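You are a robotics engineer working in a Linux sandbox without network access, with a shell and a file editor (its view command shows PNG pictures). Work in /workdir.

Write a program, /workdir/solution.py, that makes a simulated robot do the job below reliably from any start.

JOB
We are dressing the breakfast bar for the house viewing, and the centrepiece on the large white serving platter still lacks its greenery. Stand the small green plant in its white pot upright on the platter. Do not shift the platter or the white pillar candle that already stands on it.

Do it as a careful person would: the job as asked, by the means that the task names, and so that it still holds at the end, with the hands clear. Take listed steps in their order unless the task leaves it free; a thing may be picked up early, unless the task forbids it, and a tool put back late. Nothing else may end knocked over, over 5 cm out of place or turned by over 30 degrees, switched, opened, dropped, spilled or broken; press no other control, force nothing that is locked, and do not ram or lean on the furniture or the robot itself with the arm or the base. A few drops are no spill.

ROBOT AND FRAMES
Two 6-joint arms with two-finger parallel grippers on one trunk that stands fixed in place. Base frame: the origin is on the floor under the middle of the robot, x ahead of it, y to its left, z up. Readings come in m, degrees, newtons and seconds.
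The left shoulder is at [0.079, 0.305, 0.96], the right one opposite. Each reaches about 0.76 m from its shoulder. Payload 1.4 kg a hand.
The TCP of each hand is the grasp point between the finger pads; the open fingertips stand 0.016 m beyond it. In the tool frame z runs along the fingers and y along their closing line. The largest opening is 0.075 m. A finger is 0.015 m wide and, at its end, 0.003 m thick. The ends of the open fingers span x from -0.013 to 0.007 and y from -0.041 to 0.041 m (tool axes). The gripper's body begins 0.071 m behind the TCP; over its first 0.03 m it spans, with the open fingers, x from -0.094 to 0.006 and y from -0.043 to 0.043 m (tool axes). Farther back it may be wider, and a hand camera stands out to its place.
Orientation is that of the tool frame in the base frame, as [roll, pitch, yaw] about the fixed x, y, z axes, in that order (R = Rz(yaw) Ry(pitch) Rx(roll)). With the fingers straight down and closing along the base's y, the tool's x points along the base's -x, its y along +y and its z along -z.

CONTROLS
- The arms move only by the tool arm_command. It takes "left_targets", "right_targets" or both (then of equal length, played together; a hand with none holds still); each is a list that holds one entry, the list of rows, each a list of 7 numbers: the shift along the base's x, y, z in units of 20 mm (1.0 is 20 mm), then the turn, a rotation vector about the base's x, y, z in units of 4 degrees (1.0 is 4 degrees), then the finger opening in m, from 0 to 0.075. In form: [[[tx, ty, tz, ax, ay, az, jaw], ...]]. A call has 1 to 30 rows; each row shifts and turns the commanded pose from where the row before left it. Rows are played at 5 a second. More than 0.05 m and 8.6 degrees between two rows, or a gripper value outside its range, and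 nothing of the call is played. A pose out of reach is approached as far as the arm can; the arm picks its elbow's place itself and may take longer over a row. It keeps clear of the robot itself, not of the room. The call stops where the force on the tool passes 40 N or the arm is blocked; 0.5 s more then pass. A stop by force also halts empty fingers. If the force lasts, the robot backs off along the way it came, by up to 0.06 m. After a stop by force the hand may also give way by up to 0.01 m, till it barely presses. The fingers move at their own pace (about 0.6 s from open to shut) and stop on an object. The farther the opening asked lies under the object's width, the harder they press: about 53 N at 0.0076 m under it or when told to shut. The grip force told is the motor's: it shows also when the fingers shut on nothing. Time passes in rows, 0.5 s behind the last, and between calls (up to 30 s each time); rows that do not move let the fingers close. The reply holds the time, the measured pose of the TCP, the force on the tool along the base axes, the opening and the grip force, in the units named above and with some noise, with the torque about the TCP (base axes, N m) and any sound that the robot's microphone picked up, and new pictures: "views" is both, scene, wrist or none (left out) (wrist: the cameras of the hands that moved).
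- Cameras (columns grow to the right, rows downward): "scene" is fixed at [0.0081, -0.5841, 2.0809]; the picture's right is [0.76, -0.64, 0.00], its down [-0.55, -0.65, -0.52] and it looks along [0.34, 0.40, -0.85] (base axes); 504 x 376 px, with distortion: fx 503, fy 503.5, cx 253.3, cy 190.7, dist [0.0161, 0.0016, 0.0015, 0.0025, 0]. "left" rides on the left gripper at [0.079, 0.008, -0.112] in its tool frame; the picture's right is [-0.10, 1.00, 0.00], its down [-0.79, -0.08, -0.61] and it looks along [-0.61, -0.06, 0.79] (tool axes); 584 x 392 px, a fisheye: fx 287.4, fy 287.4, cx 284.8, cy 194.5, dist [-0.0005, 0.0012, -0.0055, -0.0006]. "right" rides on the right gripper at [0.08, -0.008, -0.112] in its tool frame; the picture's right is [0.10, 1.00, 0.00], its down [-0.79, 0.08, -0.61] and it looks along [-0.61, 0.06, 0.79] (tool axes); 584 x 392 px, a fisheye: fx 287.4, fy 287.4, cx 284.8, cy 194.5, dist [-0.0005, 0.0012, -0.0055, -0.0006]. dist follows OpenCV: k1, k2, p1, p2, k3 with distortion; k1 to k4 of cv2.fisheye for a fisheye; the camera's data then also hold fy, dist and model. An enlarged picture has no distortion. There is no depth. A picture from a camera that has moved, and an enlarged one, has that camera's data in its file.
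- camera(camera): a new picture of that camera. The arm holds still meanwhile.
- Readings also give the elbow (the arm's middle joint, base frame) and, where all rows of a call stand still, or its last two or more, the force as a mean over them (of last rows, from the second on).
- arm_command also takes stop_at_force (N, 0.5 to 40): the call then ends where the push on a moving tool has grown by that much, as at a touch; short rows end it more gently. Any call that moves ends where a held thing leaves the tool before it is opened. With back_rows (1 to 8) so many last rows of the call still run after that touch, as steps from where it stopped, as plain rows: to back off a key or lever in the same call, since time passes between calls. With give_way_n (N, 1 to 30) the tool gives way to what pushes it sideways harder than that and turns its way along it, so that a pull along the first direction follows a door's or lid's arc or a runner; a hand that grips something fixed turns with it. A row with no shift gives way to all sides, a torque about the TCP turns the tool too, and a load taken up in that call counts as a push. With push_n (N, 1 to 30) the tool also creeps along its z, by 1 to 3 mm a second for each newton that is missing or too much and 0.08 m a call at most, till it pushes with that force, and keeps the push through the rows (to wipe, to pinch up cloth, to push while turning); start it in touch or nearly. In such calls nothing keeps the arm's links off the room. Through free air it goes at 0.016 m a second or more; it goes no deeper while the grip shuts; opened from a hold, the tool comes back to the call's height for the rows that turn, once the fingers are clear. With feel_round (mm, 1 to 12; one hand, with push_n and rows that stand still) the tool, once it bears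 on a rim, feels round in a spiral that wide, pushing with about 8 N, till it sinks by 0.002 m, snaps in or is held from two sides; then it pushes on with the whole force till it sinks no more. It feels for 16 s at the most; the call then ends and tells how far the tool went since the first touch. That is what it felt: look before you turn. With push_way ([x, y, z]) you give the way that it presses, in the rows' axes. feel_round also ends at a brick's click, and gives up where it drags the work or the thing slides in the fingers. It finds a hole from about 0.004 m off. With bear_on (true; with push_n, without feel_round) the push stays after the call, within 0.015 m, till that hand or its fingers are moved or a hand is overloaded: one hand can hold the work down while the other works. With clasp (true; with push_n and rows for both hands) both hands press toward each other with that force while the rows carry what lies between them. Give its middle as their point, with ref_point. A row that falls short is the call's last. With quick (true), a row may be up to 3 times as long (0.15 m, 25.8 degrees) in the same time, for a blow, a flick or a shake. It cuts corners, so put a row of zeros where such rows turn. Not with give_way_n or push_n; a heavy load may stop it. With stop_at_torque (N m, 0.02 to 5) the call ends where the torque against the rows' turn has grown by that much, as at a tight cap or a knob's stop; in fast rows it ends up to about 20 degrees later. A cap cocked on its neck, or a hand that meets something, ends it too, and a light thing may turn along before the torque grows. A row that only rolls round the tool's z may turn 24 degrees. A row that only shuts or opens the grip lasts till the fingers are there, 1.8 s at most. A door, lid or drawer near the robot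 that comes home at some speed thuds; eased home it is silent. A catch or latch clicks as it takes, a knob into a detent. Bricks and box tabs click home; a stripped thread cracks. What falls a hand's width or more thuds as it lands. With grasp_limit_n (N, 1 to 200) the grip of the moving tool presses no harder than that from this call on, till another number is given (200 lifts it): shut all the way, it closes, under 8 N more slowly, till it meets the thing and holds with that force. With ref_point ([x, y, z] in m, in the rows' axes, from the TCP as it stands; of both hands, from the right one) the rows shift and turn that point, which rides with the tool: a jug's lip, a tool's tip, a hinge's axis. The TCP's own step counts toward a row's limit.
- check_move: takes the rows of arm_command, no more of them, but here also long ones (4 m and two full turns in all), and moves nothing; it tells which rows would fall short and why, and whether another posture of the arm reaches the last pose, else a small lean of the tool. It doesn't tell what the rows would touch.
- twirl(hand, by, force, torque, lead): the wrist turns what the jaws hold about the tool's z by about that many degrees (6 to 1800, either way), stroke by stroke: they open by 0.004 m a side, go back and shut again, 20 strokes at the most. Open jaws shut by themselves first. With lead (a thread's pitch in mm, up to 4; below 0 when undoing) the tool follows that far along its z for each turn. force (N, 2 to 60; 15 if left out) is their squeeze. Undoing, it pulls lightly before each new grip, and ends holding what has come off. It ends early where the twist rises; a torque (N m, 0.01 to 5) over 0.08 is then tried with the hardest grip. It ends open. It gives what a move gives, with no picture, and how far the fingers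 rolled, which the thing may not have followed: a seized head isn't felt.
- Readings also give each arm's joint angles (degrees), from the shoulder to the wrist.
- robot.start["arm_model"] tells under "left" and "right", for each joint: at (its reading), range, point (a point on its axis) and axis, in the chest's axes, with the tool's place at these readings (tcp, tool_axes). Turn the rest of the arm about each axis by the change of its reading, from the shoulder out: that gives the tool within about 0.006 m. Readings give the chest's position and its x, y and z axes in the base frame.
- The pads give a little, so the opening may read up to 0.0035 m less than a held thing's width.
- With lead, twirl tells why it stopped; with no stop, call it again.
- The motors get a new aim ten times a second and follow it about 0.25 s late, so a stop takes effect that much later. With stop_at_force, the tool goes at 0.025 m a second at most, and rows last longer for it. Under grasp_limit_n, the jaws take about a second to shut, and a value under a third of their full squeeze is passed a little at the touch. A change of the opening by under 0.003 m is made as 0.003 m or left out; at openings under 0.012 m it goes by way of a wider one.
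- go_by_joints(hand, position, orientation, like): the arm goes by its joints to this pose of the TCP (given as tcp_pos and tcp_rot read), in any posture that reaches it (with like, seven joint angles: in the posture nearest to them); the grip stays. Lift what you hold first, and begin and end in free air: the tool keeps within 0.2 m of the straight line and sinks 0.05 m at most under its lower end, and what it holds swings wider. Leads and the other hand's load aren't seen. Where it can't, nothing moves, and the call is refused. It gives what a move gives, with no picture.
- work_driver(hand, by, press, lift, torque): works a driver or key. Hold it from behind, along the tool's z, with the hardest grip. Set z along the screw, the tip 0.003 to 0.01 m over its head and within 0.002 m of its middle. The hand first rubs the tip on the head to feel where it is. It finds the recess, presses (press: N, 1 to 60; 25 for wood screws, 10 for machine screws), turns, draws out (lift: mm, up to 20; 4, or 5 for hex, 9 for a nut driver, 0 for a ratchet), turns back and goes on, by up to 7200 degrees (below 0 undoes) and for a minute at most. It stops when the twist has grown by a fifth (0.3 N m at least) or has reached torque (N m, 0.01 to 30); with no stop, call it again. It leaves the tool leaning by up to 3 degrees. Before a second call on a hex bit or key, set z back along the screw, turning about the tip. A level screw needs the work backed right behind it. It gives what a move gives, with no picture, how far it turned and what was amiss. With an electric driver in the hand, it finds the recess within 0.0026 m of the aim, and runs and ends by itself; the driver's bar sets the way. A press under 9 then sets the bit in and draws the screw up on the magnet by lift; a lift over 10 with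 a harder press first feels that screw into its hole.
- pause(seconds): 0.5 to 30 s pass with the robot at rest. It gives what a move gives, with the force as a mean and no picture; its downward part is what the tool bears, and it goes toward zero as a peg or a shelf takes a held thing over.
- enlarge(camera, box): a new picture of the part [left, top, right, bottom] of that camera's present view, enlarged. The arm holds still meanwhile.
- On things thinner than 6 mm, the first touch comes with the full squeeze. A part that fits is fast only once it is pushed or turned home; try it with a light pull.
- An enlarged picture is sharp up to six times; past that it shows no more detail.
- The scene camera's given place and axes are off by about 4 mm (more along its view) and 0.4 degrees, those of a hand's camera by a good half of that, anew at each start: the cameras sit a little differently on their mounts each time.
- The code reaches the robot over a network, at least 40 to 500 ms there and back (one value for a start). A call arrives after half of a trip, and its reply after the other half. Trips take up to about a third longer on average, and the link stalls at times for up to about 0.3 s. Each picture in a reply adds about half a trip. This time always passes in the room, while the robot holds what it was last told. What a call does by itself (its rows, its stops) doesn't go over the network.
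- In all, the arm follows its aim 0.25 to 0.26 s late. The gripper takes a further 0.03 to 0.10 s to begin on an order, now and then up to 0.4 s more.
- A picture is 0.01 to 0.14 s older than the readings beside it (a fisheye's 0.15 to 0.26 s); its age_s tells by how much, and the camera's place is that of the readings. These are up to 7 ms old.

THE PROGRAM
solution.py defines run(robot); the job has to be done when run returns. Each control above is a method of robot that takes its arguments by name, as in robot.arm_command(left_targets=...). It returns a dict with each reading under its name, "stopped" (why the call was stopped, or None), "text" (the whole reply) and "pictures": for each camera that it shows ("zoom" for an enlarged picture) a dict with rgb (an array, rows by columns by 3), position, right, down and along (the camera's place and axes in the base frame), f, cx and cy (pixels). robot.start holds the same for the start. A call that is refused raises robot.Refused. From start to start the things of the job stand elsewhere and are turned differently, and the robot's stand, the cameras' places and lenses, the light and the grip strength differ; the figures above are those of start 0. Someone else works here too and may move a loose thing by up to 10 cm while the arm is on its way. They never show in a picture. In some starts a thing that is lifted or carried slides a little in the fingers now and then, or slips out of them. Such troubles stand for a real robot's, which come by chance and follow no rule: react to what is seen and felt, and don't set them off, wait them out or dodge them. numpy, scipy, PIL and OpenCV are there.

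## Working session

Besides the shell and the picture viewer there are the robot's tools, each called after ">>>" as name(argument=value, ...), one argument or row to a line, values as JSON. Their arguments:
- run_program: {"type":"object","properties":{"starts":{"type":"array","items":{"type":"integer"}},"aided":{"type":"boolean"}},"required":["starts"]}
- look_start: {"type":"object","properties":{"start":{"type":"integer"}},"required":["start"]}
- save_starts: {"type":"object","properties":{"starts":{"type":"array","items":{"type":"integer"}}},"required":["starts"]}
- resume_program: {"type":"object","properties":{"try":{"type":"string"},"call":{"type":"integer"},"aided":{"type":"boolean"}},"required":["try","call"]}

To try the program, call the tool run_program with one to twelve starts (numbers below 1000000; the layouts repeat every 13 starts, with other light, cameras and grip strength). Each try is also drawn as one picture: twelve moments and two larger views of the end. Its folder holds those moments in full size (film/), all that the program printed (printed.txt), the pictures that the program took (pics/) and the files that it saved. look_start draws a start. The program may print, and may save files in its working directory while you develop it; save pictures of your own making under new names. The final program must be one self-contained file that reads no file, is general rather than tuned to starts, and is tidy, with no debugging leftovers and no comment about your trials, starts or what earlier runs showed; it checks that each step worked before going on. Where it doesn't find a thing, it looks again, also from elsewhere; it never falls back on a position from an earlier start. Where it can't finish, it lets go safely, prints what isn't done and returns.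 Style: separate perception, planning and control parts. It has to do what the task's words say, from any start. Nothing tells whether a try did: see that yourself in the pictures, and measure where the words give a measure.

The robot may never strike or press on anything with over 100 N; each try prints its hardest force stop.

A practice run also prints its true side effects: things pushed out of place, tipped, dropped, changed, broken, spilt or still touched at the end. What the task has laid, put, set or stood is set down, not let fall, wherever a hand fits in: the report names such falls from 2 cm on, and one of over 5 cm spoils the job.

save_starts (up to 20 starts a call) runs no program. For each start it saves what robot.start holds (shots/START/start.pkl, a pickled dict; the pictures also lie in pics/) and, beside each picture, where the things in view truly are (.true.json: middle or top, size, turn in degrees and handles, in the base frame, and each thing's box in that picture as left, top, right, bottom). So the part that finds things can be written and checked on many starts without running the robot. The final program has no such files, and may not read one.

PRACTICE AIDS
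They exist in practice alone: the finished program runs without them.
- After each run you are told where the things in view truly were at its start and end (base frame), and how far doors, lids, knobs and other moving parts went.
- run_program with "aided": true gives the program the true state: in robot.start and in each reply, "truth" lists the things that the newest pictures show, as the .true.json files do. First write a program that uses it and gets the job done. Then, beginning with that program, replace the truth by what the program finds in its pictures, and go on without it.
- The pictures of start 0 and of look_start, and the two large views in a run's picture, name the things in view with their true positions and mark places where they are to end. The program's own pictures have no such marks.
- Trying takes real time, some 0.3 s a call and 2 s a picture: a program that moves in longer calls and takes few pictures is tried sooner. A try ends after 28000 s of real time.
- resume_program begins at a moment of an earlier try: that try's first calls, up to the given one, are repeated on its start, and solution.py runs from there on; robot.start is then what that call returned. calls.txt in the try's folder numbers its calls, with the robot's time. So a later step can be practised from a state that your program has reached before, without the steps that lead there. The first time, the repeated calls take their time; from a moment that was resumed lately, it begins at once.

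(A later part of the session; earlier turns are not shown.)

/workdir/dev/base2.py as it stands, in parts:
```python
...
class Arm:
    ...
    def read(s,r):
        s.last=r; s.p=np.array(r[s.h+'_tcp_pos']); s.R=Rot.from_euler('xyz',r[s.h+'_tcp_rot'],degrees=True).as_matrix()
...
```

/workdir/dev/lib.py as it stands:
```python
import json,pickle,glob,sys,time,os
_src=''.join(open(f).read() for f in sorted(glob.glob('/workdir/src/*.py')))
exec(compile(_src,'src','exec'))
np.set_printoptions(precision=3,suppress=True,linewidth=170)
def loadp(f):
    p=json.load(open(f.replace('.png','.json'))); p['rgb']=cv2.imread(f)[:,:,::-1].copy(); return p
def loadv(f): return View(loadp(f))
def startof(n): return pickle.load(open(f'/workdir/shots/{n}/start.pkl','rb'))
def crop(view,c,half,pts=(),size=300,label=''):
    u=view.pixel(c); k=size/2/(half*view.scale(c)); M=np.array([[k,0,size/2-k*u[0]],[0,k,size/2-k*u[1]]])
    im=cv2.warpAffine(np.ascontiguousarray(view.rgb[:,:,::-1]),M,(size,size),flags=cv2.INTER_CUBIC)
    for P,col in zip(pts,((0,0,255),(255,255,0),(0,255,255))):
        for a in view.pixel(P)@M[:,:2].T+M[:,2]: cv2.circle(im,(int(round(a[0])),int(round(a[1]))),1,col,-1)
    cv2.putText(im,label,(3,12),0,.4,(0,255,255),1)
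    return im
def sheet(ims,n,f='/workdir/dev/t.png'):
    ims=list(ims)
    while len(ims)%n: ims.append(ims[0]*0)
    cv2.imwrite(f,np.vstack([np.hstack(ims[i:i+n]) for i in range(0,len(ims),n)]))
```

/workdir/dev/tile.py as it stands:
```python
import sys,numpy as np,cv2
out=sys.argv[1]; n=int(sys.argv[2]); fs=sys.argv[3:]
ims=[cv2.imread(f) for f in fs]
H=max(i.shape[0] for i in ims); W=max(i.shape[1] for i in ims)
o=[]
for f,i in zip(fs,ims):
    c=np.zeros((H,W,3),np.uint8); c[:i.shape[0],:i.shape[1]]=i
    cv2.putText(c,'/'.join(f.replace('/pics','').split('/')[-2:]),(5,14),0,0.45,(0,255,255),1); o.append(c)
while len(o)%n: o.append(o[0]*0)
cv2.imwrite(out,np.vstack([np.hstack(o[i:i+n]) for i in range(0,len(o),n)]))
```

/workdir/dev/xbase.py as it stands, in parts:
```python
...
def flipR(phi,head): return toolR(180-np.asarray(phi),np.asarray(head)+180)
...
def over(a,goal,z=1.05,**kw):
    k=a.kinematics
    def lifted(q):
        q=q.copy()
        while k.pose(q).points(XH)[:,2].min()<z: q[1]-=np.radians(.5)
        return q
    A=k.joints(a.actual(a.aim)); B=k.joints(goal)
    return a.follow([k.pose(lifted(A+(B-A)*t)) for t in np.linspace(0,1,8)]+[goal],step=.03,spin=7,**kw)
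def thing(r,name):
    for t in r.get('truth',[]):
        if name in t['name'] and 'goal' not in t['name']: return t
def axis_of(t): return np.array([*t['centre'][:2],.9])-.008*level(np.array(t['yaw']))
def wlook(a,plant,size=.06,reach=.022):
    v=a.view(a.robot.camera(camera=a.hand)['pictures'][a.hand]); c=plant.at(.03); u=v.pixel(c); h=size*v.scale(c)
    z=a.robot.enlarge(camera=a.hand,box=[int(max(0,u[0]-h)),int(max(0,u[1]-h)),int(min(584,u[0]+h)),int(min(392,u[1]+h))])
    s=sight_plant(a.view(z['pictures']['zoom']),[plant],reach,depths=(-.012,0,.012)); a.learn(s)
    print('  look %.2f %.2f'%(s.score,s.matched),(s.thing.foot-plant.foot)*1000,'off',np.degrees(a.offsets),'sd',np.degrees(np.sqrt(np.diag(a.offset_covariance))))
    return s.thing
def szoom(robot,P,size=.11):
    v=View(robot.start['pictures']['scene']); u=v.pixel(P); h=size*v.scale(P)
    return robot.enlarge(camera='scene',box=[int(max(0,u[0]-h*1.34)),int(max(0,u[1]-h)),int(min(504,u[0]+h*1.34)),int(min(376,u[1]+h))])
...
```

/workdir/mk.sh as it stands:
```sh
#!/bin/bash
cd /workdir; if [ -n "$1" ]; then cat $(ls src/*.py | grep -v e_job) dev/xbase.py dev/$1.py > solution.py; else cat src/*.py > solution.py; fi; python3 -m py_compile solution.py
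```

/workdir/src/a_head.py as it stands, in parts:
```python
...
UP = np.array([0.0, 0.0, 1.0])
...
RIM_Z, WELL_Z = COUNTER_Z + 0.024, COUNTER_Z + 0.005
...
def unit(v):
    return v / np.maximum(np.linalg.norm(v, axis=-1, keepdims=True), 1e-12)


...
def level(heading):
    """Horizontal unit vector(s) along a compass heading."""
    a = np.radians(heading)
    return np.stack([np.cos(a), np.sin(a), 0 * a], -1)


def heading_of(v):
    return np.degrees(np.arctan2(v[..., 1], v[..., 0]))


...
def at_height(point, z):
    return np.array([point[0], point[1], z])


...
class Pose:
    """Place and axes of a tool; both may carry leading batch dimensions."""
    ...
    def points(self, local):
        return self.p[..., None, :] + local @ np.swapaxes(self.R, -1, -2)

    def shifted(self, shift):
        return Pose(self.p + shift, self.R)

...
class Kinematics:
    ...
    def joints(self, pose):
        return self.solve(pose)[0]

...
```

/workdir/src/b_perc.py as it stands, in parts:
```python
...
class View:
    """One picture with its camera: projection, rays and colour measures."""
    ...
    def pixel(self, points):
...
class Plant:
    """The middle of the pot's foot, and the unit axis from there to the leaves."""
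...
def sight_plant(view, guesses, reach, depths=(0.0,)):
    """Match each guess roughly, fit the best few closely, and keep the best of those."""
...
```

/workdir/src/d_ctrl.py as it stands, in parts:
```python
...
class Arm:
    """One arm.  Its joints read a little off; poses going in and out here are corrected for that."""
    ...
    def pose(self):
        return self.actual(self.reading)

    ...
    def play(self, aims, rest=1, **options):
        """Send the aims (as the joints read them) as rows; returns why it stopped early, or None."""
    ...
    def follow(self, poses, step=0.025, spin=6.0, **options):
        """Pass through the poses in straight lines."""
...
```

>>> run_program(
  starts=[4,18],
  aided=true,
)

```text
start 4: the program ran to its end; ended at 56 s after 38 calls; force stops 0; side effects: none; picture: runs/011_start4/film.png
truly, at the start (base frame, m): small pot plant middle [0.488, 0.301, 0.955], turned -138.0 degrees; serving platter middle [0.57, -0.07, 0.912], turned -90.0 degrees; pillar candle middle [0.57, -0.118, 0.964], turned -90.0 degrees; coaster middle [0.66, 0.41, 0.903], turned -90.0 degrees; bar cupboard left door middle [0.388, 0.744, 0.492], turned to 0.0 degrees (shut 0.0, open 92.0)
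truly, at the end (base frame, m): small pot plant middle [0.488, 0.301, 0.955], turned -138.0 degrees; serving platter middle [0.57, -0.07, 0.912], turned -90.0 degrees; pillar candle middle [0.57, -0.118, 0.964], turned -90.0 degrees; coaster middle [0.66, 0.41, 0.903], turned -90.0 degrees; tealight middle [0.66, 0.29, 0.908], turned -90.0 degrees; teaspoon middle [0.715, 0.56, 0.907], turned -82.0 degrees; mug middle [0.82, 0.38, 0.947], turned -120.0 degrees; mug middle [0.83, 0.52, 0.947], turned -70.0 degrees; sugar bowl middle [0.78, 0.67, 0.932], turned -90.0 degrees
truly, parts that move: bar cupboard left door turns from 0 (shut) to 92 (open) degrees: 0 at the start, 0 to 0 on the way, 0 at the end; bar cupboard right door turns from 0 (shut) to 92 (open) degrees: 0 at the start, 0 to 0 on the way, 0 at the end
0. ] off [ 0.   0.4  0.2 -1.8  2.9 -0.9] sd [0.7 0.6 0.7 1.6 0.9 2. ]
look    t 12.3 err [ 0.6  2.2 -1.1] h 58.6 phi 43.6 roll 0.3 Fz -0 gap 74.9/0 | [0.488, 0.301, 0.955] y-138 t0 
  look 0.62 0.85 [ 0.4 -0.6  0. ] off [ 0.   0.6  0.3 -2.   2.6 -1. ] sd [0.7 0.5 0.7 1.5 0.7 1.9]
36 36   t 17.1 err [-0.2  0.5  3.7] h 39.5 phi 36.6 roll -0.6 Fz 1 gap 74.9/0 | [0.488, 0.301, 0.955] y-138 t0 
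36 32   t 18.7 err [0.2 0.4 7.2] h 39.0 phi 36.7 roll -0.7 Fz 2 gap 74.9/0 | [0.488, 0.301, 0.955] y-138 t0 
36 28   t 20.2 err [ 0.6  0.8 10.9] h 38.7 phi 36.6 roll -0.6 Fz 4 gap 74.9/0 | [0.488, 0.301, 0.955] y-138 t0 
36 24   t 21.8 err [ 1.   1.5 15.7] h 39.5 phi 35.9 roll -0.5 Fz 6 gap 74.9/0 | [0.488, 0.301, 0.955] y-138 t0 
36 20   t 23.3 err [ 1.1  1.9 19.7] h 39.5 phi 35.7 roll -0.4 Fz 8 gap 74.9/0 | [0.488, 0.301, 0.955] y-138 t0 
36 14   t 25.0 err [ 1.6  2.9 26.2] h 40.0 phi 35.2 roll -0.3 Fz 11 gap 74.9/0 | [0.488, 0.301, 0.955] y-138 t0 
44 24   t 30.7 err [0.1 1.2 5.3] h 29.1 phi 43.6 roll -0.9 Fz 2 gap 74.9/0 | [0.488, 0.301, 0.955] y-138 t0 
44 20   t 32.3 err [0.3 1.2 7.3] h 27.0 phi 43.6 roll -0.9 Fz 2 gap 74.9/0 | [0.488, 0.301, 0.955] y-138 t0 
44 16   t 33.8 err [ 0.3  1.4 11.1] h 26.8 phi 43.6 roll -0.9 Fz 5 gap 74.9/0 | [0.488, 0.301, 0.955] y-138 t0 
44 12   t 35.3 err [ 0.7  1.9 14.5] h 26.3 phi 43.7 roll -0.8 Fz 7 gap 74.9/0 | [0.488, 0.301, 0.955] y-138 t0 
44 8    t 36.9 err [ 0.8  2.6 18.4] h 26.2 phi 43.7 roll -0.6 Fz 8 gap 74.9/0 | [0.488, 0.301, 0.955] y-138 t0 
44 2    t 38.6 err [ 1.4  3.3 24. ] h 25.8 phi 43.6 roll -0.4 Fz 12 gap 74.9/0 | [0.488, 0.301, 0.955] y-138 t0 
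54 10   t 44.4 err [0.1 0.6 6.4] h 16.2 phi 53.7 roll -0.7 Fz 2 gap 74.9/0 | [0.488, 0.301, 0.955] y-138 t0 
54 6    t 45.9 err [-0.8  0.3  5.9] h 11.8 phi 53.7 roll -0.6 Fz 2 gap 74.9/0 | [0.488, 0.301, 0.955] y-138 t0 
54 2    t 47.4 err [-0.8  0.5  9.2] h 11.1 phi 53.7 roll -0.7 Fz 4 gap 74.9/0 | [0.488, 0.301, 0.955] y-138 t0 
54 -2   t 48.9 err [-0.8  0.4 13. ] h 10.8 phi 53.2 roll -0.7 Fz 5 gap 74.9/0 | [0.488, 0.301, 0.955] y-138 t0 
54 -6   t 50.5 err [-1.   0.7 16.9] h 10.7 phi 52.8 roll -0.7 Fz 7 gap 74.9/0 | [0.488, 0.301, 0.955] y-138 t0 
54 -12  t 52.2 err [-1.2  1.3 22.7] h 10.5 phi 52.3 roll -0.8 Fz 10 gap 74.9/0 | [0.488, 0.301, 0.955] y-138 t0 
look    t 55.6 err [-1.3 -0.9  1.1] h 61.0 phi 44.8 roll -0.5 Fz -0 gap 74.9/0 | [0.488, 0.301, 0.955] y-138 t0 
  look 0.65 0.83 [-0.1  1.8  0. ] off [ 0.   0.6  0.4 -2.1  2.6 -1.1] sd [0.7 0.5 0.7 1.5 0.6 1.9]

start 18: the program ran to its end; ended at 51 s after 37 calls; force stops 0; side effects: none; picture: runs/011_start18/film.png
truly, at the start (base frame, m): small pot plant middle [0.479, 0.115, 0.955], turned 0.0 degrees; serving platter middle [0.57, -0.17, 0.912], turned -90.0 degrees; pillar candle middle [0.57, -0.218, 0.964], turned -90.0 degrees; coaster middle [0.66, 0.31, 0.903], turned -90.0 degrees; tealight middle [0.66, 0.19, 0.908], turned -90.0 degrees; teaspoon middle [0.715, 0.46, 0.907], turned -82.0 degrees; bar cupboard right door middle [0.388, 0.194, 0.492], turned to 0.0 degrees (shut 0.0, open 92.0)
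truly, at the end (base frame, m): small pot plant middle [0.479, 0.115, 0.955], turned 0.0 degrees; serving platter middle [0.57, -0.17, 0.912], turned -90.0 degrees; pillar candle middle [0.57, -0.218, 0.964], turned -90.0 degrees; tealight middle [0.66, 0.19, 0.908], turned -90.0 degrees; coaster middle [0.66, 0.31, 0.903], turned -90.0 degrees; teaspoon middle [0.715, 0.46, 0.907], turned -82.0 degrees; mug middle [0.82, 0.28, 0.947], turned -120.0 degrees; mug middle [0.83, 0.42, 0.947], turned -70.0 degrees
truly, parts that move: bar cupboard right door turns from 0 (shut) to 92 (open) degrees: 0 at the start, 0 to 0 on the way, 0 at the end
0.1 Fz -0 gap 74.9/0 | [0.479, 0.115, 0.955] y0 t0 
  look 0.76 0.90 [-1.5  3.7  0. ] off [0.  0.3 0.2 0.4 1.  0.6] sd [0.7 0.5 0.6 1.5 0.6 2. ]
look    t 10.6 err [ 0.4 -0.4 -1.2] h 58.7 phi 43.6 roll 0.5 Fz 0 gap 74.9/0 | [0.479, 0.115, 0.955] y0 t0 
  look 0.68 0.81 [ 0.2 -0.4  0. ] off [0.  0.4 0.3 0.4 0.9 0.6] sd [0.7 0.4 0.6 1.4 0.5 1.9]
36 36   t 15.0 err [ 0.8 -1.   3.7] h 39.6 phi 36.7 roll -0.5 Fz 4 gap 74.9/0 | [0.479, 0.115, 0.955] y0 t0 
36 32   t 16.5 err [ 1.  -1.   7.8] h 39.7 phi 36.6 roll -0.5 Fz 4 gap 74.9/0 | [0.479, 0.115, 0.955] y0 t0 
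36 28   t 17.9 err [ 1.6 -0.8 12.3] h 40.2 phi 36.1 roll -0.4 Fz 6 gap 74.9/0 | [0.479, 0.115, 0.955] y0 t0 
36 24   t 19.3 err [ 2.  -0.8 17.1] h 40.9 phi 35.6 roll -0.4 Fz 7 gap 74.9/0 | [0.479, 0.115, 0.955] y0 t0 
36 20   t 20.7 err [ 2.4 -0.7 21.2] h 41.0 phi 35.3 roll -0.2 Fz 8 gap 74.9/0 | [0.479, 0.115, 0.955] y0 t0 
36 14   t 22.4 err [ 2.9 -0.3 28. ] h 41.8 phi 34.6 roll -0.2 Fz 11 gap 74.9/0 | [0.479, 0.115, 0.955] y0 t0 
44 24   t 27.6 err [1.3 0.9 6. ] h 29.9 phi 43.6 roll -1.1 Fz 2 gap 74.9/0 | [0.479, 0.115, 0.955] y0 t0 
44 20   t 29.1 err [1.5 1.1 8.2] h 28.1 phi 43.6 roll -1.0 Fz 4 gap 74.9/0 | [0.479, 0.115, 0.955] y0 t0 
44 16   t 30.5 err [ 1.7  1.2 11.9] h 27.8 phi 43.6 roll -1.0 Fz 5 gap 74.9/0 | [0.479, 0.115, 0.955] y0 t0 
44 12   t 31.9 err [ 2.2  1.4 15.6] h 27.5 phi 43.6 roll -0.8 Fz 8 gap 74.9/0 | [0.479, 0.115, 0.955] y0 t0 
44 8    t 33.3 err [ 3.   1.9 19.3] h 27.2 phi 43.6 roll -0.7 Fz 9 gap 74.9/0 | [0.479, 0.115, 0.955] y0 t0 
44 2    t 35.0 err [ 3.3  2.1 25. ] h 26.8 phi 43.5 roll -0.7 Fz 12 gap 74.9/0 | [0.479, 0.115, 0.955] y0 t0 
54 10   t 40.2 err [0.6 0.1 5.3] h 15.2 phi 53.6 roll -0.6 Fz 1 gap 74.9/0 | [0.479, 0.115, 0.955] y0 t0 
54 6    t 41.6 err [1.1 0.2 7.5] h 13.4 phi 53.6 roll -0.7 Fz 3 gap 74.9/0 | [0.479, 0.115, 0.955] y0 t0 
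54 2    t 43.1 err [ 1.  -0.1 11.3] h 13.2 phi 53.4 roll -0.7 Fz 4 gap 74.9/0 | [0.479, 0.115, 0.955] y0 t0 
54 -2   t 44.5 err [ 0.9  0.4 15.1] h 13.0 phi 52.7 roll -0.7 Fz 5 gap 74.9/0 | [0.479, 0.115, 0.955] y0 t0 
54 -6   t 45.9 err [ 0.8  0.4 18.8] h 12.7 phi 52.3 roll -0.8 Fz 6 gap 74.9/0 | [0.479, 0.115, 0.955] y0 t0 
54 -12  t 47.5 err [ 0.8  0.7 24.4] h 12.3 phi 51.8 roll -0.8 Fz 11 gap 74.9/0 | [0.479, 0.115, 0.955] y0 t0 
look    t 50.5 err [-2.6 -1.4  0.8] h 60.7 phi 44.7 roll 0.1 Fz 0 gap 74.9/0 | [0.479, 0.115, 0.955] y0 t0 
  look 0.60 0.69 [ 0.7  1.7 -0. ] off [0.  0.4 0.3 0.4 0.9 0.6] sd [0.7 0.5 0.7 1.4 0.5 1.9]
```

```bash
cd /workdir; ls runs/011_start4/pics runs/011_start18/pics | grep png | tr '\n' ' '; python3 dev/tile.py dev/t.png 3 $(ls runs/011_start4/pics/*zoom.png | sed -n 3,5p) $(ls runs/011_start18/pics/*zoom.png | sed -n 3,5p)
```

```text
000_left.png 000_right.png 000_scene.png 002_scene.png 003_left.png 004_zoom.png 006_left.png 007_zoom.png 017_zoom.png 028_zoom.png 039_zoom.png 042_left.png 043_zoom.png 000_left.png 000_right.png 000_scene.png 002_scene.png 003_scene.png 004_left.png 005_zoom.png 007_left.png 008_zoom.png 018_zoom.png 029_zoom.png 040_zoom.png 044_left.png 045_zoom.png 
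```

View /workdir/dev/t.png

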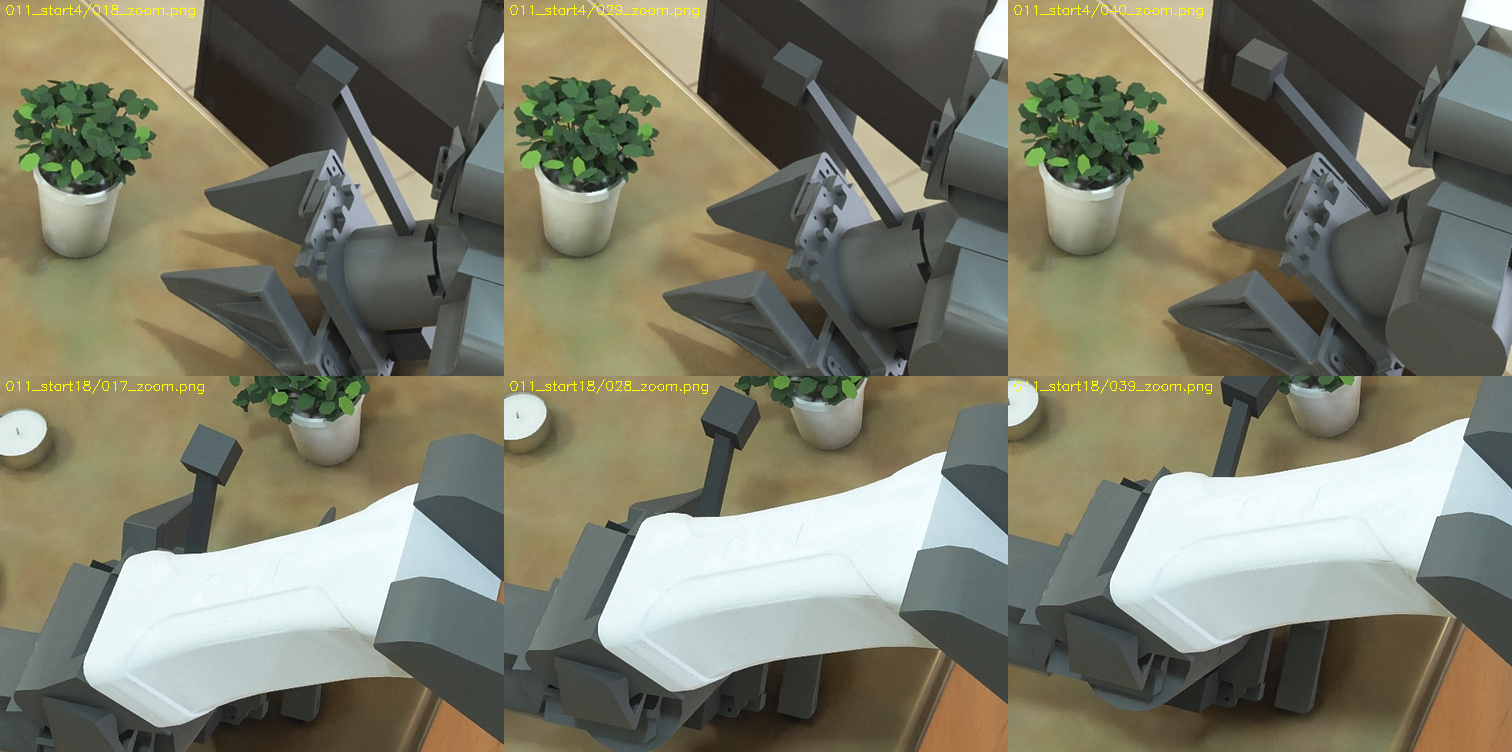

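```bash
cd /workdir; cat > dev/t7.py <<'EOF'
from lib import *
exec(open('/workdir/dev/xbase.py').read())
G=np.array([.488,.301,.9])-.008*level(np.array(-138.))
rad=heading_of(G-np.array([.06,.3,0])); h=rad-61; f=level(h)
ims=[]
for fn,hh,phi,e in(('018',.040,35.2,[1.6,2.9]),('029',.0258,43.6,[1.4,3.3]),('040',.0105,52.3,[-1.2,1.3])):
    p=loadp(f'runs/011_start4/pics/{fn}_zoom.png'); v=View(p,np.zeros((6,6)))
    s=sight_plant(v,[Plant(G,UP)],.015); F=s.thing.foot; print(s.score,s.matched,(F-G)*1000, v.eye)
    P=Pose(F-.085*f+hh*UP+np.r_[e,0]/1000,flipR(phi,h))
    prof=[(.008,-.055),(.003,.016),(-.008,.016),(-.017,0),(-.034,-.016),(-.054,-.033),(-.074,-.042),(-.09,-.046)]
    im=cv2.resize(p['rgb'][:,:,::-1],None,fx=2,fy=2,interpolation=cv2.INTER_CUBIC)
    for y in(-.0375,.0375):
        uv=v.pixel(P.points(np.array([[x,y,z] for x,z in prof])))*2+.5
        cv2.polylines(im,[uv.round().astype(np.int32)],False,(0,0,255),1)
    for c in(np.array([[.079,.008,-.112]]),):
        u=v.pixel(P.points(c))[0]*2; cv2.circle(im,tuple(u.astype(int)),3,(0,255,255),-1)
    ims.append(im[:, 250:900])
sheet(ims,3)
EOF
python3 dev/t7.py
```

```text
0.7251526610703182 0.9615384615384616 [3.6 0.  0. ] [0.9 0.8 1.6]
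0.7711369804033175 0.9807692307692307 [ 3.1 -1.2  0. ] [0.9 0.8 1.6]
0.7327190752173214 0.9423076923076923 [ 3.2 -1.   0. ] [0.9 0.8 1.6]
```

View /workdir/dev/t.png

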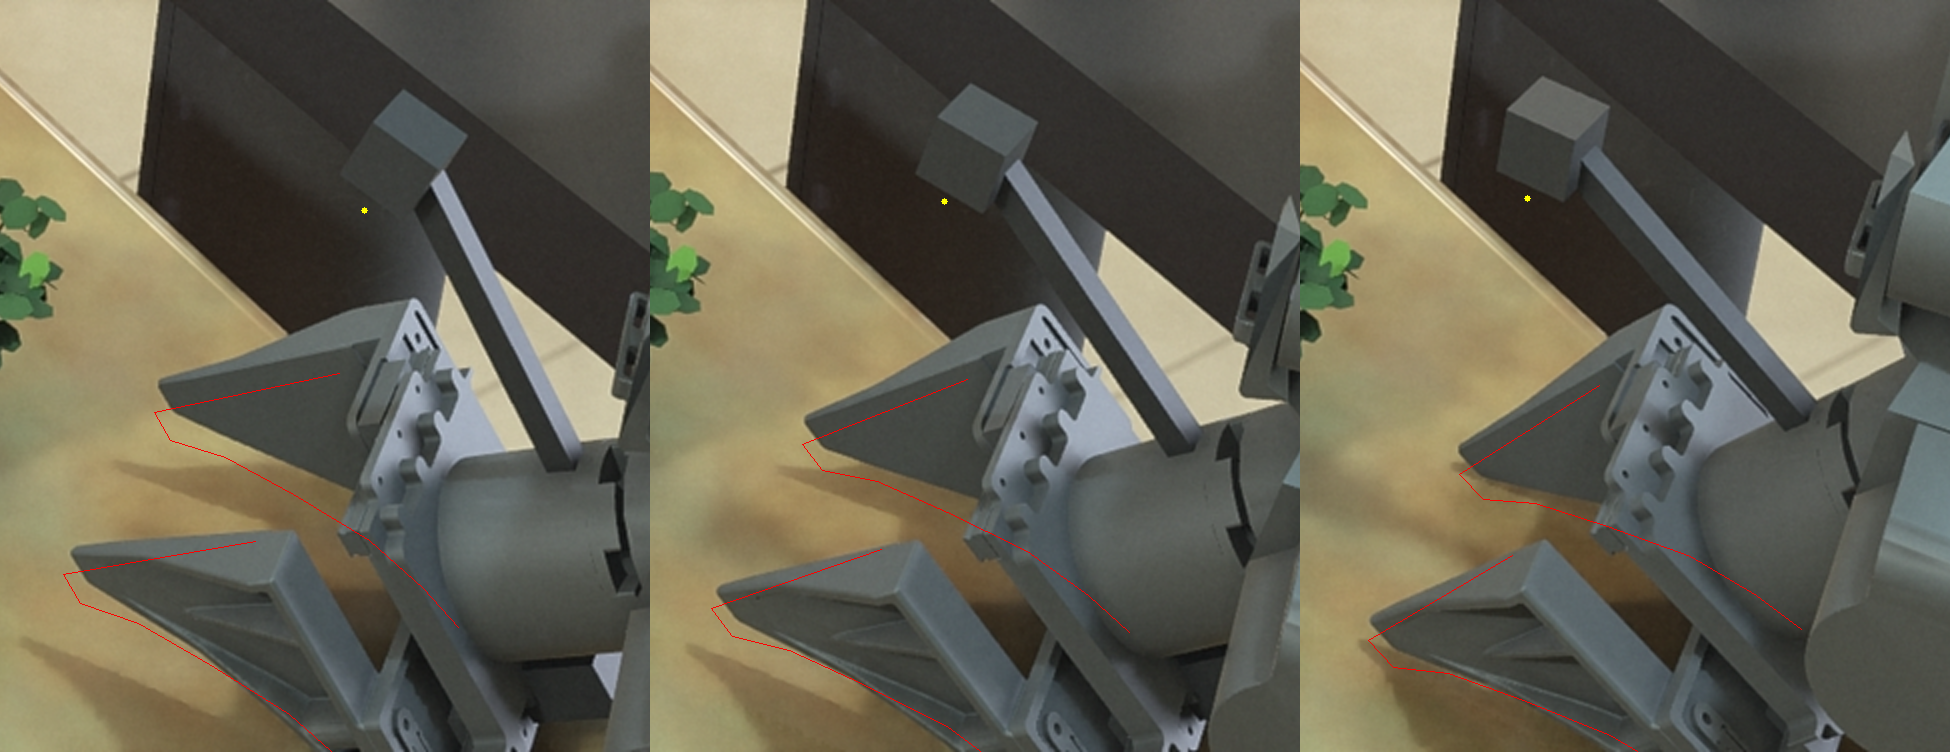

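```bash
cd /workdir; cat >> dev/xbase.py <<'EOF'
def lead(a,goal,step=.008,gain=1.,**kw):
    lag=a.aim.p-a.reading.p
    return a.follow([goal.shifted(gain*lag)],step=step,**kw)
def rel(a,tag):
    t=thing(a.reply,'small pot'); P=a.pose; f=unit(np.cross(P.R[:,1],UP)); f=f*np.sign(f@P.R[:,2])
    s='%-6s'%tag+' h %.0f phi %.0f'%((P.p[2]-.9)*1000,np.degrees(np.arctan2(-P.R[2,2],P.R[2,0])))+' F %s gap %.1f/%.0f'%(np.round(a.reply[a.hand+'_force']).astype(int),a.gap*1000,a.squeeze)
    if t:
        c=np.array(t['centre'])-.008*level(np.array(t['yaw']))
        s+=' | mid fwd %.0f lat %.0f z %.0f yaw %d tilt %d'%((c-P.p)@f*1000,(c-P.p)@np.cross(UP,f)*1000,(c[2]-.955)*1000,t['yaw'],t['tilt'])
    print(s,(a.reply['stopped'] or '')[:60])
EOF
cat > dev/exp9.py <<'EOF'
def run(robot):
    s=robot.start
    G=axis_of(thing(s,'small pot')); C=at_height(thing(s,'platter')['centre'],WELL_Z)
    a=Arm(robot,'right'); rad=heading_of(G-a.kinematics.root)
    h=rad-61; f=level(h); phi,H,short=46,.036,.003
    print('from',(h+180-thing(s,'small pot')['yaw']+180)%360-180)
    if a.pose.p[2]<1: a.follow([Pose(at_height(a.pose.p-[.02,0,0],1.0),a.pose.R)])
    over(a,Pose(G-.12*f+.10*UP,flipR(35,h)),rest=2,views='scene')
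    if thing(a.reply,'small pot')['tilt']>10: print('TIPPED'); szoom(robot,np.array(thing(a.reply,'small pot')['centre'])); return
    G0=G=axis_of(thing(a.reply,'small pot'))
    pl=wlook(a,Plant(G,UP))
    a.follow([Pose(pl.foot-.09*f+.06*UP,flipR(44,h))],rest=2)
    pl=wlook(a,pl); G=pl.foot; R=flipR(phi,h); print('vision-truth',(G-G0)@f*1000,(G-G0)@np.cross(UP,f)*1000)
    a.follow([Pose(G-.06*f+(H+.002)*UP,R)],step=.01,views='wrist'); rel(a,'in60')
    for back in(.035,.018,short):
        lead(a,Pose(G-back*f+H*UP,R),views='wrist'); rel(a,'in%d'%(back*1000))
    szoom(robot,G+.05*UP)
    a.jaw=0; a.play([],rest=5,grasp_limit_n=25,views='wrist'); rel(a,'shut')
    szoom(robot,G+.05*UP)
    a.follow([Pose(G-short*f+(H+.045)*UP,R)],step=.008,views='wrist'); rel(a,'lift')
    szoom(robot,G+.07*UP)
    if a.gap<.03: return
    h2=heading_of(C+[-.04,.04,0]-a.kinematics.root)-61; f2=level(h2); S=C-.056*f2; R2=flipR(phi,h2)
    a.follow([Pose(S-short*f2+(H+.04)*UP,R2)],step=.012,views='wrist'); rel(a,'over')
    for dz in(.015,.008,.002):
        lead(a,Pose(S-short*f2+(H+dz)*UP,R2),step=.004,gain=.7,views='wrist'); rel(a,'dn%d'%(dz*1000))
    szoom(robot,S+.04*UP)
    a.jaw=a.gap+.008; a.play([],rest=3,views='wrist'); rel(a,'loose')
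    a.jaw=.075; a.play([],rest=3,views='wrist'); rel(a,'open')
    a.follow([Pose(S-.015*f2+(H+.012)*UP,R2),Pose(S-.07*f2+(H+.045)*UP,R2),Pose(S-.11*f2+(H+.07)*UP,R2)],step=.008,views='wrist'); rel(a,'back')
    szoom(robot,S+.04*UP); print('spot miss',(axis_of(thing(a.reply,'small pot'))-S)*1000)
EOF
./mk.sh exp9
```

```text
(no output)
```

>>> run_program(
  starts=[16,8,22,23],
  aided=true,
)

```text
start 16: the program ran to its end; ended at 12 s after 4 calls; force stops 0; side effects: pot plant tipped; picture: runs/012_start16/film.png
truly, at the start (base frame, m): small pot plant middle [0.443, 0.053, 0.955], turned -173.0 degrees; serving platter middle [0.57, -0.22, 0.912], turned -90.0 degrees; pillar candle middle [0.57, -0.268, 0.964], turned -90.0 degrees; coaster middle [0.66, 0.26, 0.903], turned -90.0 degrees; teaspoon middle [0.715, 0.41, 0.907], turned -82.0 degrees; tealight middle [0.66, 0.14, 0.908], turned -90.0 degrees
truly, at the end (base frame, m): small pot plant middle [0.391, -0.015, 0.933], turned 164.0 degrees; serving platter middle [0.57, -0.22, 0.912], turned -90.0 degrees; pillar candle middle [0.57, -0.268, 0.964], turned -90.0 degrees; tealight middle [0.66, 0.14, 0.908], turned -90.0 degrees; coaster middle [0.66, 0.26, 0.903], turned -90.0 degrees; teaspoon middle [0.715, 0.41, 0.907], turned -82.0 degrees
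from -25.8562402851677
TIPPED

start 8: the program ran to its end; ended at 40 s after 26 calls; force stops 0; side effects: none; picture: runs/012_start8/film.png
truly, at the start (base frame, m): small pot plant middle [0.481, 0.025, 0.955], turned -147.0 degrees; serving platter middle [0.57, -0.22, 0.912], turned -90.0 degrees; pillar candle middle [0.57, -0.268, 0.964], turned -90.0 degrees; coaster middle [0.66, 0.26, 0.903], turned -90.0 degrees; teaspoon middle [0.715, 0.41, 0.907], turned -82.0 degrees; tealight middle [0.66, 0.14, 0.908], turned -90.0 degrees
truly, at the end (base frame, m): small pot plant middle [0.529, -0.192, 0.96], turned -163.0 degrees; serving platter middle [0.57, -0.22, 0.912], turned -90.0 degrees; pillar candle middle [0.57, -0.268, 0.964], turned -90.0 degrees; tealight middle [0.66, 0.14, 0.908], turned -90.0 degrees; coaster middle [0.66, 0.26, 0.903], turned -90.0 degrees; teaspoon middle [0.715, 0.41, 0.907], turned -82.0 degrees
from -56.40197111434475
  look 0.69 0.92 [-7.8  6.9  0. ] off [-0.1  0.3  0.2  0.7 -2.  -0.5] sd [0.7 0.5 0.7 1.6 0.8 2. ]
  look 0.63 0.90 [ 1. -0.  0.] off [-0.   0.5  0.3  0.5 -1.7 -0.5] sd [0.7 0.4 0.7 1.5 0.6 1.9]
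vision-truth -8.941207863130792 3.674742622324474
in60   h 32 phi 46 F [1 6 0] gap 75.0/0 | mid fwd 71 lat -2 z 0 yaw -147 tilt 0 
in35   h 36 phi 46 F [-4 -6 -2] gap 75.0/0 | mid fwd 44 lat -3 z 0 yaw -147 tilt 0 
in18   h 37 phi 46 F [3 7 0] gap 75.0/0 | mid fwd 27 lat -3 z 0 yaw -147 tilt 0 
in3    h 39 phi 46 F [-3 -4 -2] gap 75.0/0 | mid fwd 14 lat -2 z 0 yaw -146 tilt 1 
shut   h 42 phi 46 F [-2 -2  1] gap 52.7/21 | mid fwd 16 lat 1 z 2 yaw -148 tilt 5 
lift   h 68 phi 47 F [ 0  1 -2] gap 52.7/21 | mid fwd 17 lat 1 z 27 yaw -148 tilt 7 
over   h 69 phi 47 F [ 1  1 -2] gap 52.7/22 | mid fwd 17 lat 1 z 30 yaw -171 tilt 7 
dn15   h 59 phi 47 F [2 3 1] gap 52.7/21 | mid fwd 16 lat 1 z 20 yaw -171 tilt 6 
dn8    h 51 phi 47 F [2 2 1] gap 52.7/21 | mid fwd 17 lat 1 z 12 yaw -171 tilt 6 
dn2    h 46 phi 47 F [-1  1  0] gap 52.7/21 | mid fwd 17 lat 1 z 7 yaw -171 tilt 6 
loose  h 44 phi 47 F [1 1 1] gap 60.8/0 | mid fwd 16 lat -1 z 6 yaw -169 tilt 4 
open   h 44 phi 47 F [2 2 1] gap 75.0/0 | mid fwd 15 lat -2 z 6 yaw -164 tilt 2 
back   h 114 phi 47 F [-2 -4  0] gap 74.7/0 | mid fwd 121 lat -2 z 5 yaw -163 tilt 0 
spot miss [  5.1 -10.4  -5. ]

start 22: the program ran to its end; ended at 52 s after 26 calls; force stops 0; side effects: none; picture: runs/012_start22/film.png
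truly, at the start (base frame, m): small pot plant middle [0.472, 0.019, 0.955], turned -92.0 degrees; serving platter middle [0.57, -0.27, 0.912], turned -90.0 degrees; pillar candle middle [0.57, -0.318, 0.964], turned -90.0 degrees; coaster middle [0.66, 0.21, 0.903], turned -90.0 degrees; teaspoon middle [0.715, 0.36, 0.907], turned -82.0 degrees; bar cupboard left door middle [0.388, 0.544, 0.492], turned to 0.0 degrees (shut 0.0, open 92.0)
truly, at the end (base frame, m): small pot plant middle [0.532, -0.229, 0.96], turned -113.0 degrees; serving platter middle [0.57, -0.27, 0.912], turned -90.0 degrees; pillar candle middle [0.57, -0.318, 0.964], turned -90.0 degrees; tealight middle [0.66, 0.09, 0.908], turned -90.0 degrees; coaster middle [0.66, 0.21, 0.903], turned -90.0 degrees; bar cupboard left door middle [0.388, 0.544, 0.492], turned to 0.0 degrees (shut 0.0, open 92.0)
truly, parts that move: bar cupboard left door turns from 0 (shut) to 92 (open) degrees: 0 at the start, 0 to 0 on the way, 0 at the end
from -110.57389149250128
  look 0.61 0.92 [  3.  -20.7   0. ] off [ 0.1  0.5  0.3 -0.1 -1.  -0.5] sd [0.7 0.6 0.7 1.6 0.9 2. ]
  look 0.51 0.69 [ 0.3 -0.7  0. ] off [ 0.1  0.8  0.4 -0.3 -0.3 -0.5] sd [0.7 0.5 0.7 1.6 0.7 1.9]
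vision-truth 11.24846478160906 -18.565468406233634
in60   h 37 phi 46 F [1 4 1] gap 75.0/0 | mid fwd 50 lat 18 z 0 yaw -92 tilt 0 
in35   h 36 phi 46 F [-1  2  0] gap 75.0/0 | mid fwd 25 lat 18 z 0 yaw -92 tilt 0 
in18   h 34 phi 46 F [ 1  3 -1] gap 75.0/0 | mid fwd 7 lat 19 z 0 yaw -92 tilt 0 
in3    h 34 phi 46 F [0 1 0] gap 75.0/0 | mid fwd -8 lat 21 z 0 yaw -92 tilt 0 
shut   h 34 phi 46 F [1 4 0] gap 54.8/26 | mid fwd -7 lat 13 z 2 yaw -93 tilt 5 
lift   h 64 phi 47 F [ 0 -1 -3] gap 54.8/25 | mid fwd -6 lat 13 z 31 yaw -93 tilt 7 
over   h 70 phi 47 F [-2  0 -3] gap 54.8/26 | mid fwd -5 lat 5 z 39 yaw -123 tilt 6 
dn15   h 62 phi 47 F [-1  0  0] gap 54.8/25 | mid fwd -4 lat 5 z 30 yaw -123 tilt 5 
dn8    h 51 phi 47 F [0 1 1] gap 54.8/26 | mid fwd -4 lat 6 z 20 yaw -123 tilt 5 
dn2    h 42 phi 47 F [0 0 1] gap 54.8/26 | mid fwd -4 lat 5 z 11 yaw -123 tilt 5 
loose  h 42 phi 47 F [1 0 0] gap 62.8/0 | mid fwd 2 lat 2 z 5 yaw -117 tilt 3 
open   h 42 phi 47 F [0 0 0] gap 74.8/0 | mid fwd -0 lat 1 z 5 yaw -113 tilt 1 
back   h 110 phi 46 F [-3 -4 -2] gap 74.8/0 | mid fwd 105 lat 5 z 5 yaw -113 tilt 0 
spot miss [-0.8  3.9 -5. ]

start 23: the program ran to its end; ended at 42 s after 26 calls; force stops 0; side effects: none; picture: runs/012_start23/film.png
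truly, at the start (base frame, m): small pot plant middle [0.433, 0.135, 0.955], turned 95.0 degrees; serving platter middle [0.57, -0.12, 0.912], turned -90.0 degrees; pillar candle middle [0.57, -0.168, 0.964], turned -90.0 degrees; coaster middle [0.66, 0.36, 0.903], turned -90.0 degrees; tealight middle [0.66, 0.24, 0.908], turned -90.0 degrees; bar cupboard right door middle [0.388, 0.244, 0.492], turned to 0.0 degrees (shut 0.0, open 92.0); teaspoon middle [0.715, 0.51, 0.907], turned -82.0 degrees
truly, at the end (base frame, m): small pot plant middle [0.533, -0.073, 0.96], turned 78.0 degrees; serving platter middle [0.57, -0.12, 0.912], turned -90.0 degrees; pillar candle middle [0.57, -0.168, 0.964], turned -90.0 degrees; tealight middle [0.66, 0.24, 0.908], turned -90.0 degrees; coaster middle [0.66, 0.36, 0.903], turned -90.0 degrees; bar cupboard right door middle [0.388, 0.244, 0.492], turned to 0.0 degrees (shut 0.0, open 92.0); teaspoon middle [0.715, 0.51, 0.907], turned -82.0 degrees
truly, parts that move: bar cupboard right door turns from 0 (shut) to 92 (open) degrees: 0 at the start, 0 to 0 on the way, 0 at the end
from 72.81820836484292
  look 0.57 0.77 [-2.6 -8.7  0. ] off [ 0.   0.4  0.3  1.  -0.3 -1.1] sd [0.7 0.5 0.7 1.7 0.7 2. ]
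  look 0.55 0.75 [ 1.3 -0.3  0. ] off [ 0.   0.5  0.3  0.9 -0.1 -1. ] sd [0.7 0.4 0.7 1.5 0.6 1.9]
vision-truth 0.6525857891843401 -9.082747123324479
in60   h 33 phi 45 F [2 7 0] gap 75.0/0 | mid fwd 61 lat 9 z 0 yaw 95 tilt 0 
in35   h 33 phi 46 F [-1 -2 -1] gap 75.0/0 | mid fwd 35 lat 12 z 0 yaw 95 tilt 0 
in18   h 49 phi 45 F [-3 -6 -2] gap 75.0/0 | mid fwd 16 lat 7 z 0 yaw 95 tilt 0 
in3    h 37 phi 46 F [0 1 1] gap 75.0/0 | mid fwd 5 lat 8 z 0 yaw 93 tilt 0 
shut   h 33 phi 46 F [2 2 1] gap 50.3/20 | mid fwd 11 lat 9 z 0 yaw 101 tilt 0 
lift   h 74 phi 47 F [-2 -3 -3] gap 50.3/20 | mid fwd 10 lat 8 z 41 yaw 101 tilt 1 
over   h 68 phi 47 F [ 4  5 -1] gap 50.3/20 | mid fwd 10 lat 8 z 37 yaw 77 tilt 2 
dn15   h 58 phi 47 F [ 2  3 -1] gap 50.3/21 | mid fwd 10 lat 8 z 27 yaw 77 tilt 2 
dn8    h 51 phi 47 F [0 3 0] gap 50.3/20 | mid fwd 10 lat 7 z 20 yaw 77 tilt 2 
dn2    h 44 phi 47 F [0 1 1] gap 50.2/20 | mid fwd 10 lat 8 z 14 yaw 77 tilt 2 
loose  h 44 phi 47 F [1 2 1] gap 58.3/1 | mid fwd 10 lat 8 z 7 yaw 76 tilt 5 
open   h 44 phi 46 F [-1 -1 -1] gap 75.0/0 | mid fwd 7 lat 9 z 6 yaw 73 tilt 3 
back   h 114 phi 46 F [-2 -6 -1] gap 75.0/0 | mid fwd 110 lat 11 z 5 yaw 78 tilt 0 
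spot miss [ 6.7  6.3 -5. ]
```

View /workdir/runs/012_start16/film.png

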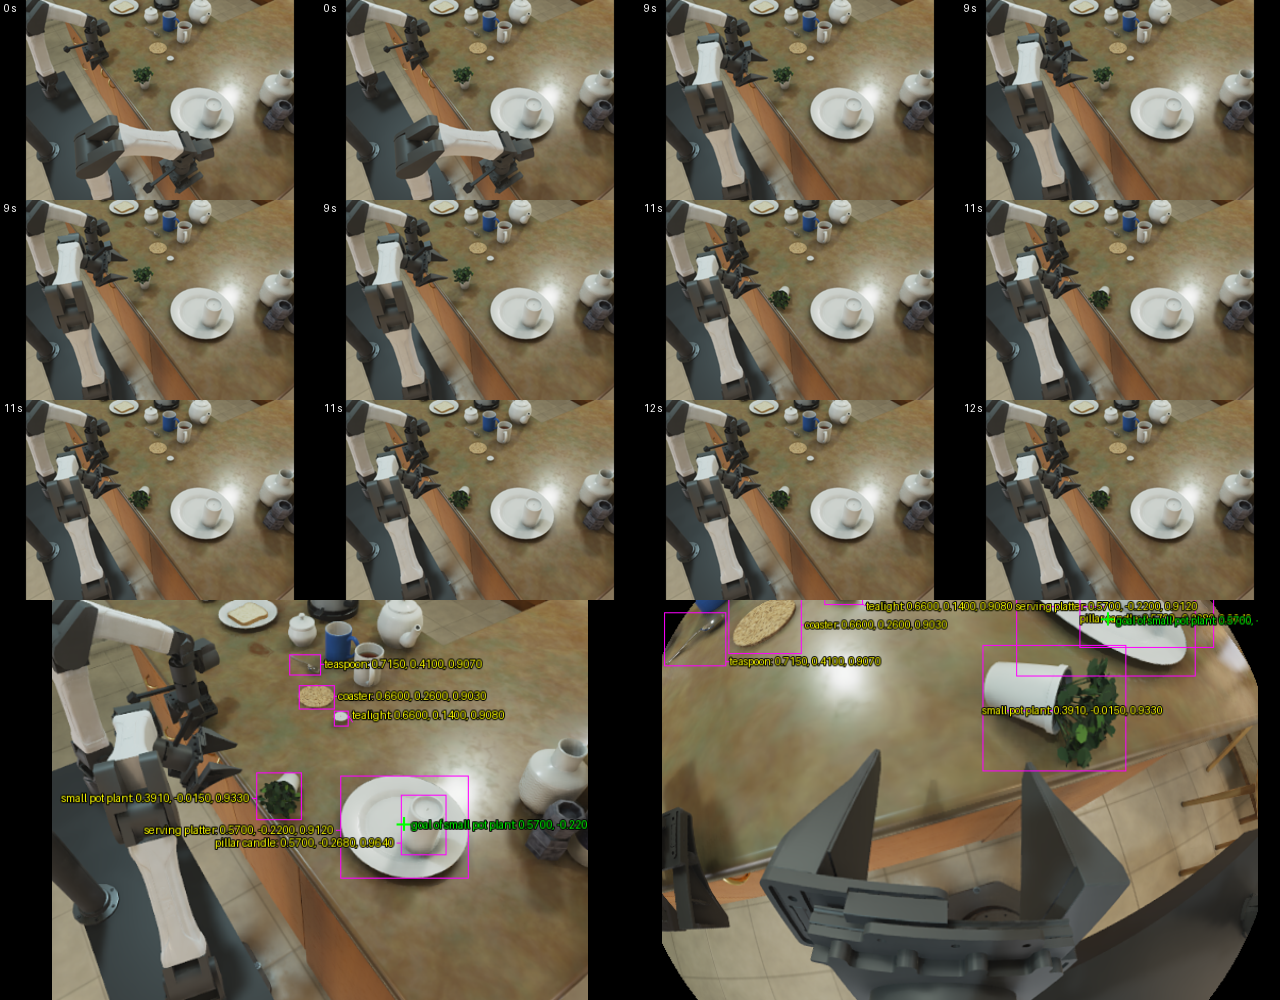

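```bash
cd /workdir; cut -c1-300 runs/012_start16/calls.txt; ls runs/012_start16/film runs/012_start16/pics
```

```text
1 1.9 s arm_command
2 8.8 s arm_command
3 11.4 s arm_command
4 12.0 s enlarge
runs/012_start16/film:
00_0s.png
01_0s.png
02_9s.png
03_9s.png
04_9s.png
05_9s.png
06_11s.png
07_11s.png
08_11s.png
09_11s.png
10_12s.png
11_12s.png

runs/012_start16/pics:
000_left.json
000_left.png
000_right.json
000_right.png
000_scene.json
000_scene.png
002_scene.json
002_scene.png
003_scene.json
003_scene.png
004_zoom.json
004_zoom.png
```

```bash
cd /workdir; cat > dev/exp10.py <<'EOF'
def run(robot):
    s=robot.start; rng=np.random.default_rng(1); L=[]
    hand='right' if s['left_tcp_pos'][0]*1e4%2<1 else 'left'
    a=Arm(robot,hand); k=a.kinematics
    print(np.degrees(k.limits).T, k.links, k.wrist_to_tool)
    a.follow([Pose(at_height(a.pose.p-[.02,0,0],1.0),a.pose.R)])
    G=k.root*[1,1,0]+.5*level(np.array(10. if hand=='right' else 5.))+1.12*UP
    h=heading_of(G-k.root)-61
    over(a,Pose(G,flipR(46,h)),rest=2)
    r=robot.check_move(**{hand+'_targets':[[[1,0,0,0,0,0,.075],[20,0,0,0,0,0,.075]]]}); print({k_:v for k_,v in r.items()})
    p=G.copy()
    for i in range(60):
        d=unit(rng.normal(size=3))*rng.choice([.003,.006,.012,.025]); p=p+d; p=G+(p-G)*.9
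        q0=k.joints(a.reading); c0=k.joints(a.aim); step=rng.choice([.004,.01])
        a.follow([Pose(p,flipR(46,h))],step=step)
        L.append((q0,c0,k.joints(a.aim),k.joints(a.reading),step,a.reading.p-a.aim.p,np.array(a.reply[hand+'_force']),a.reply[hand+'_joint angles']))
    pickle.dump((hand,L),open('log.pkl','wb'))
EOF
./mk.sh exp10; for r in 004_start10 007_start11 009_start3 009_start7; do ls runs/$r/pics/*true* 2>/dev/null | tail -1; done; ls runs/004_start10
```

```text
calls.txt
film
film.png
pics
printed.txt
solution.py
```

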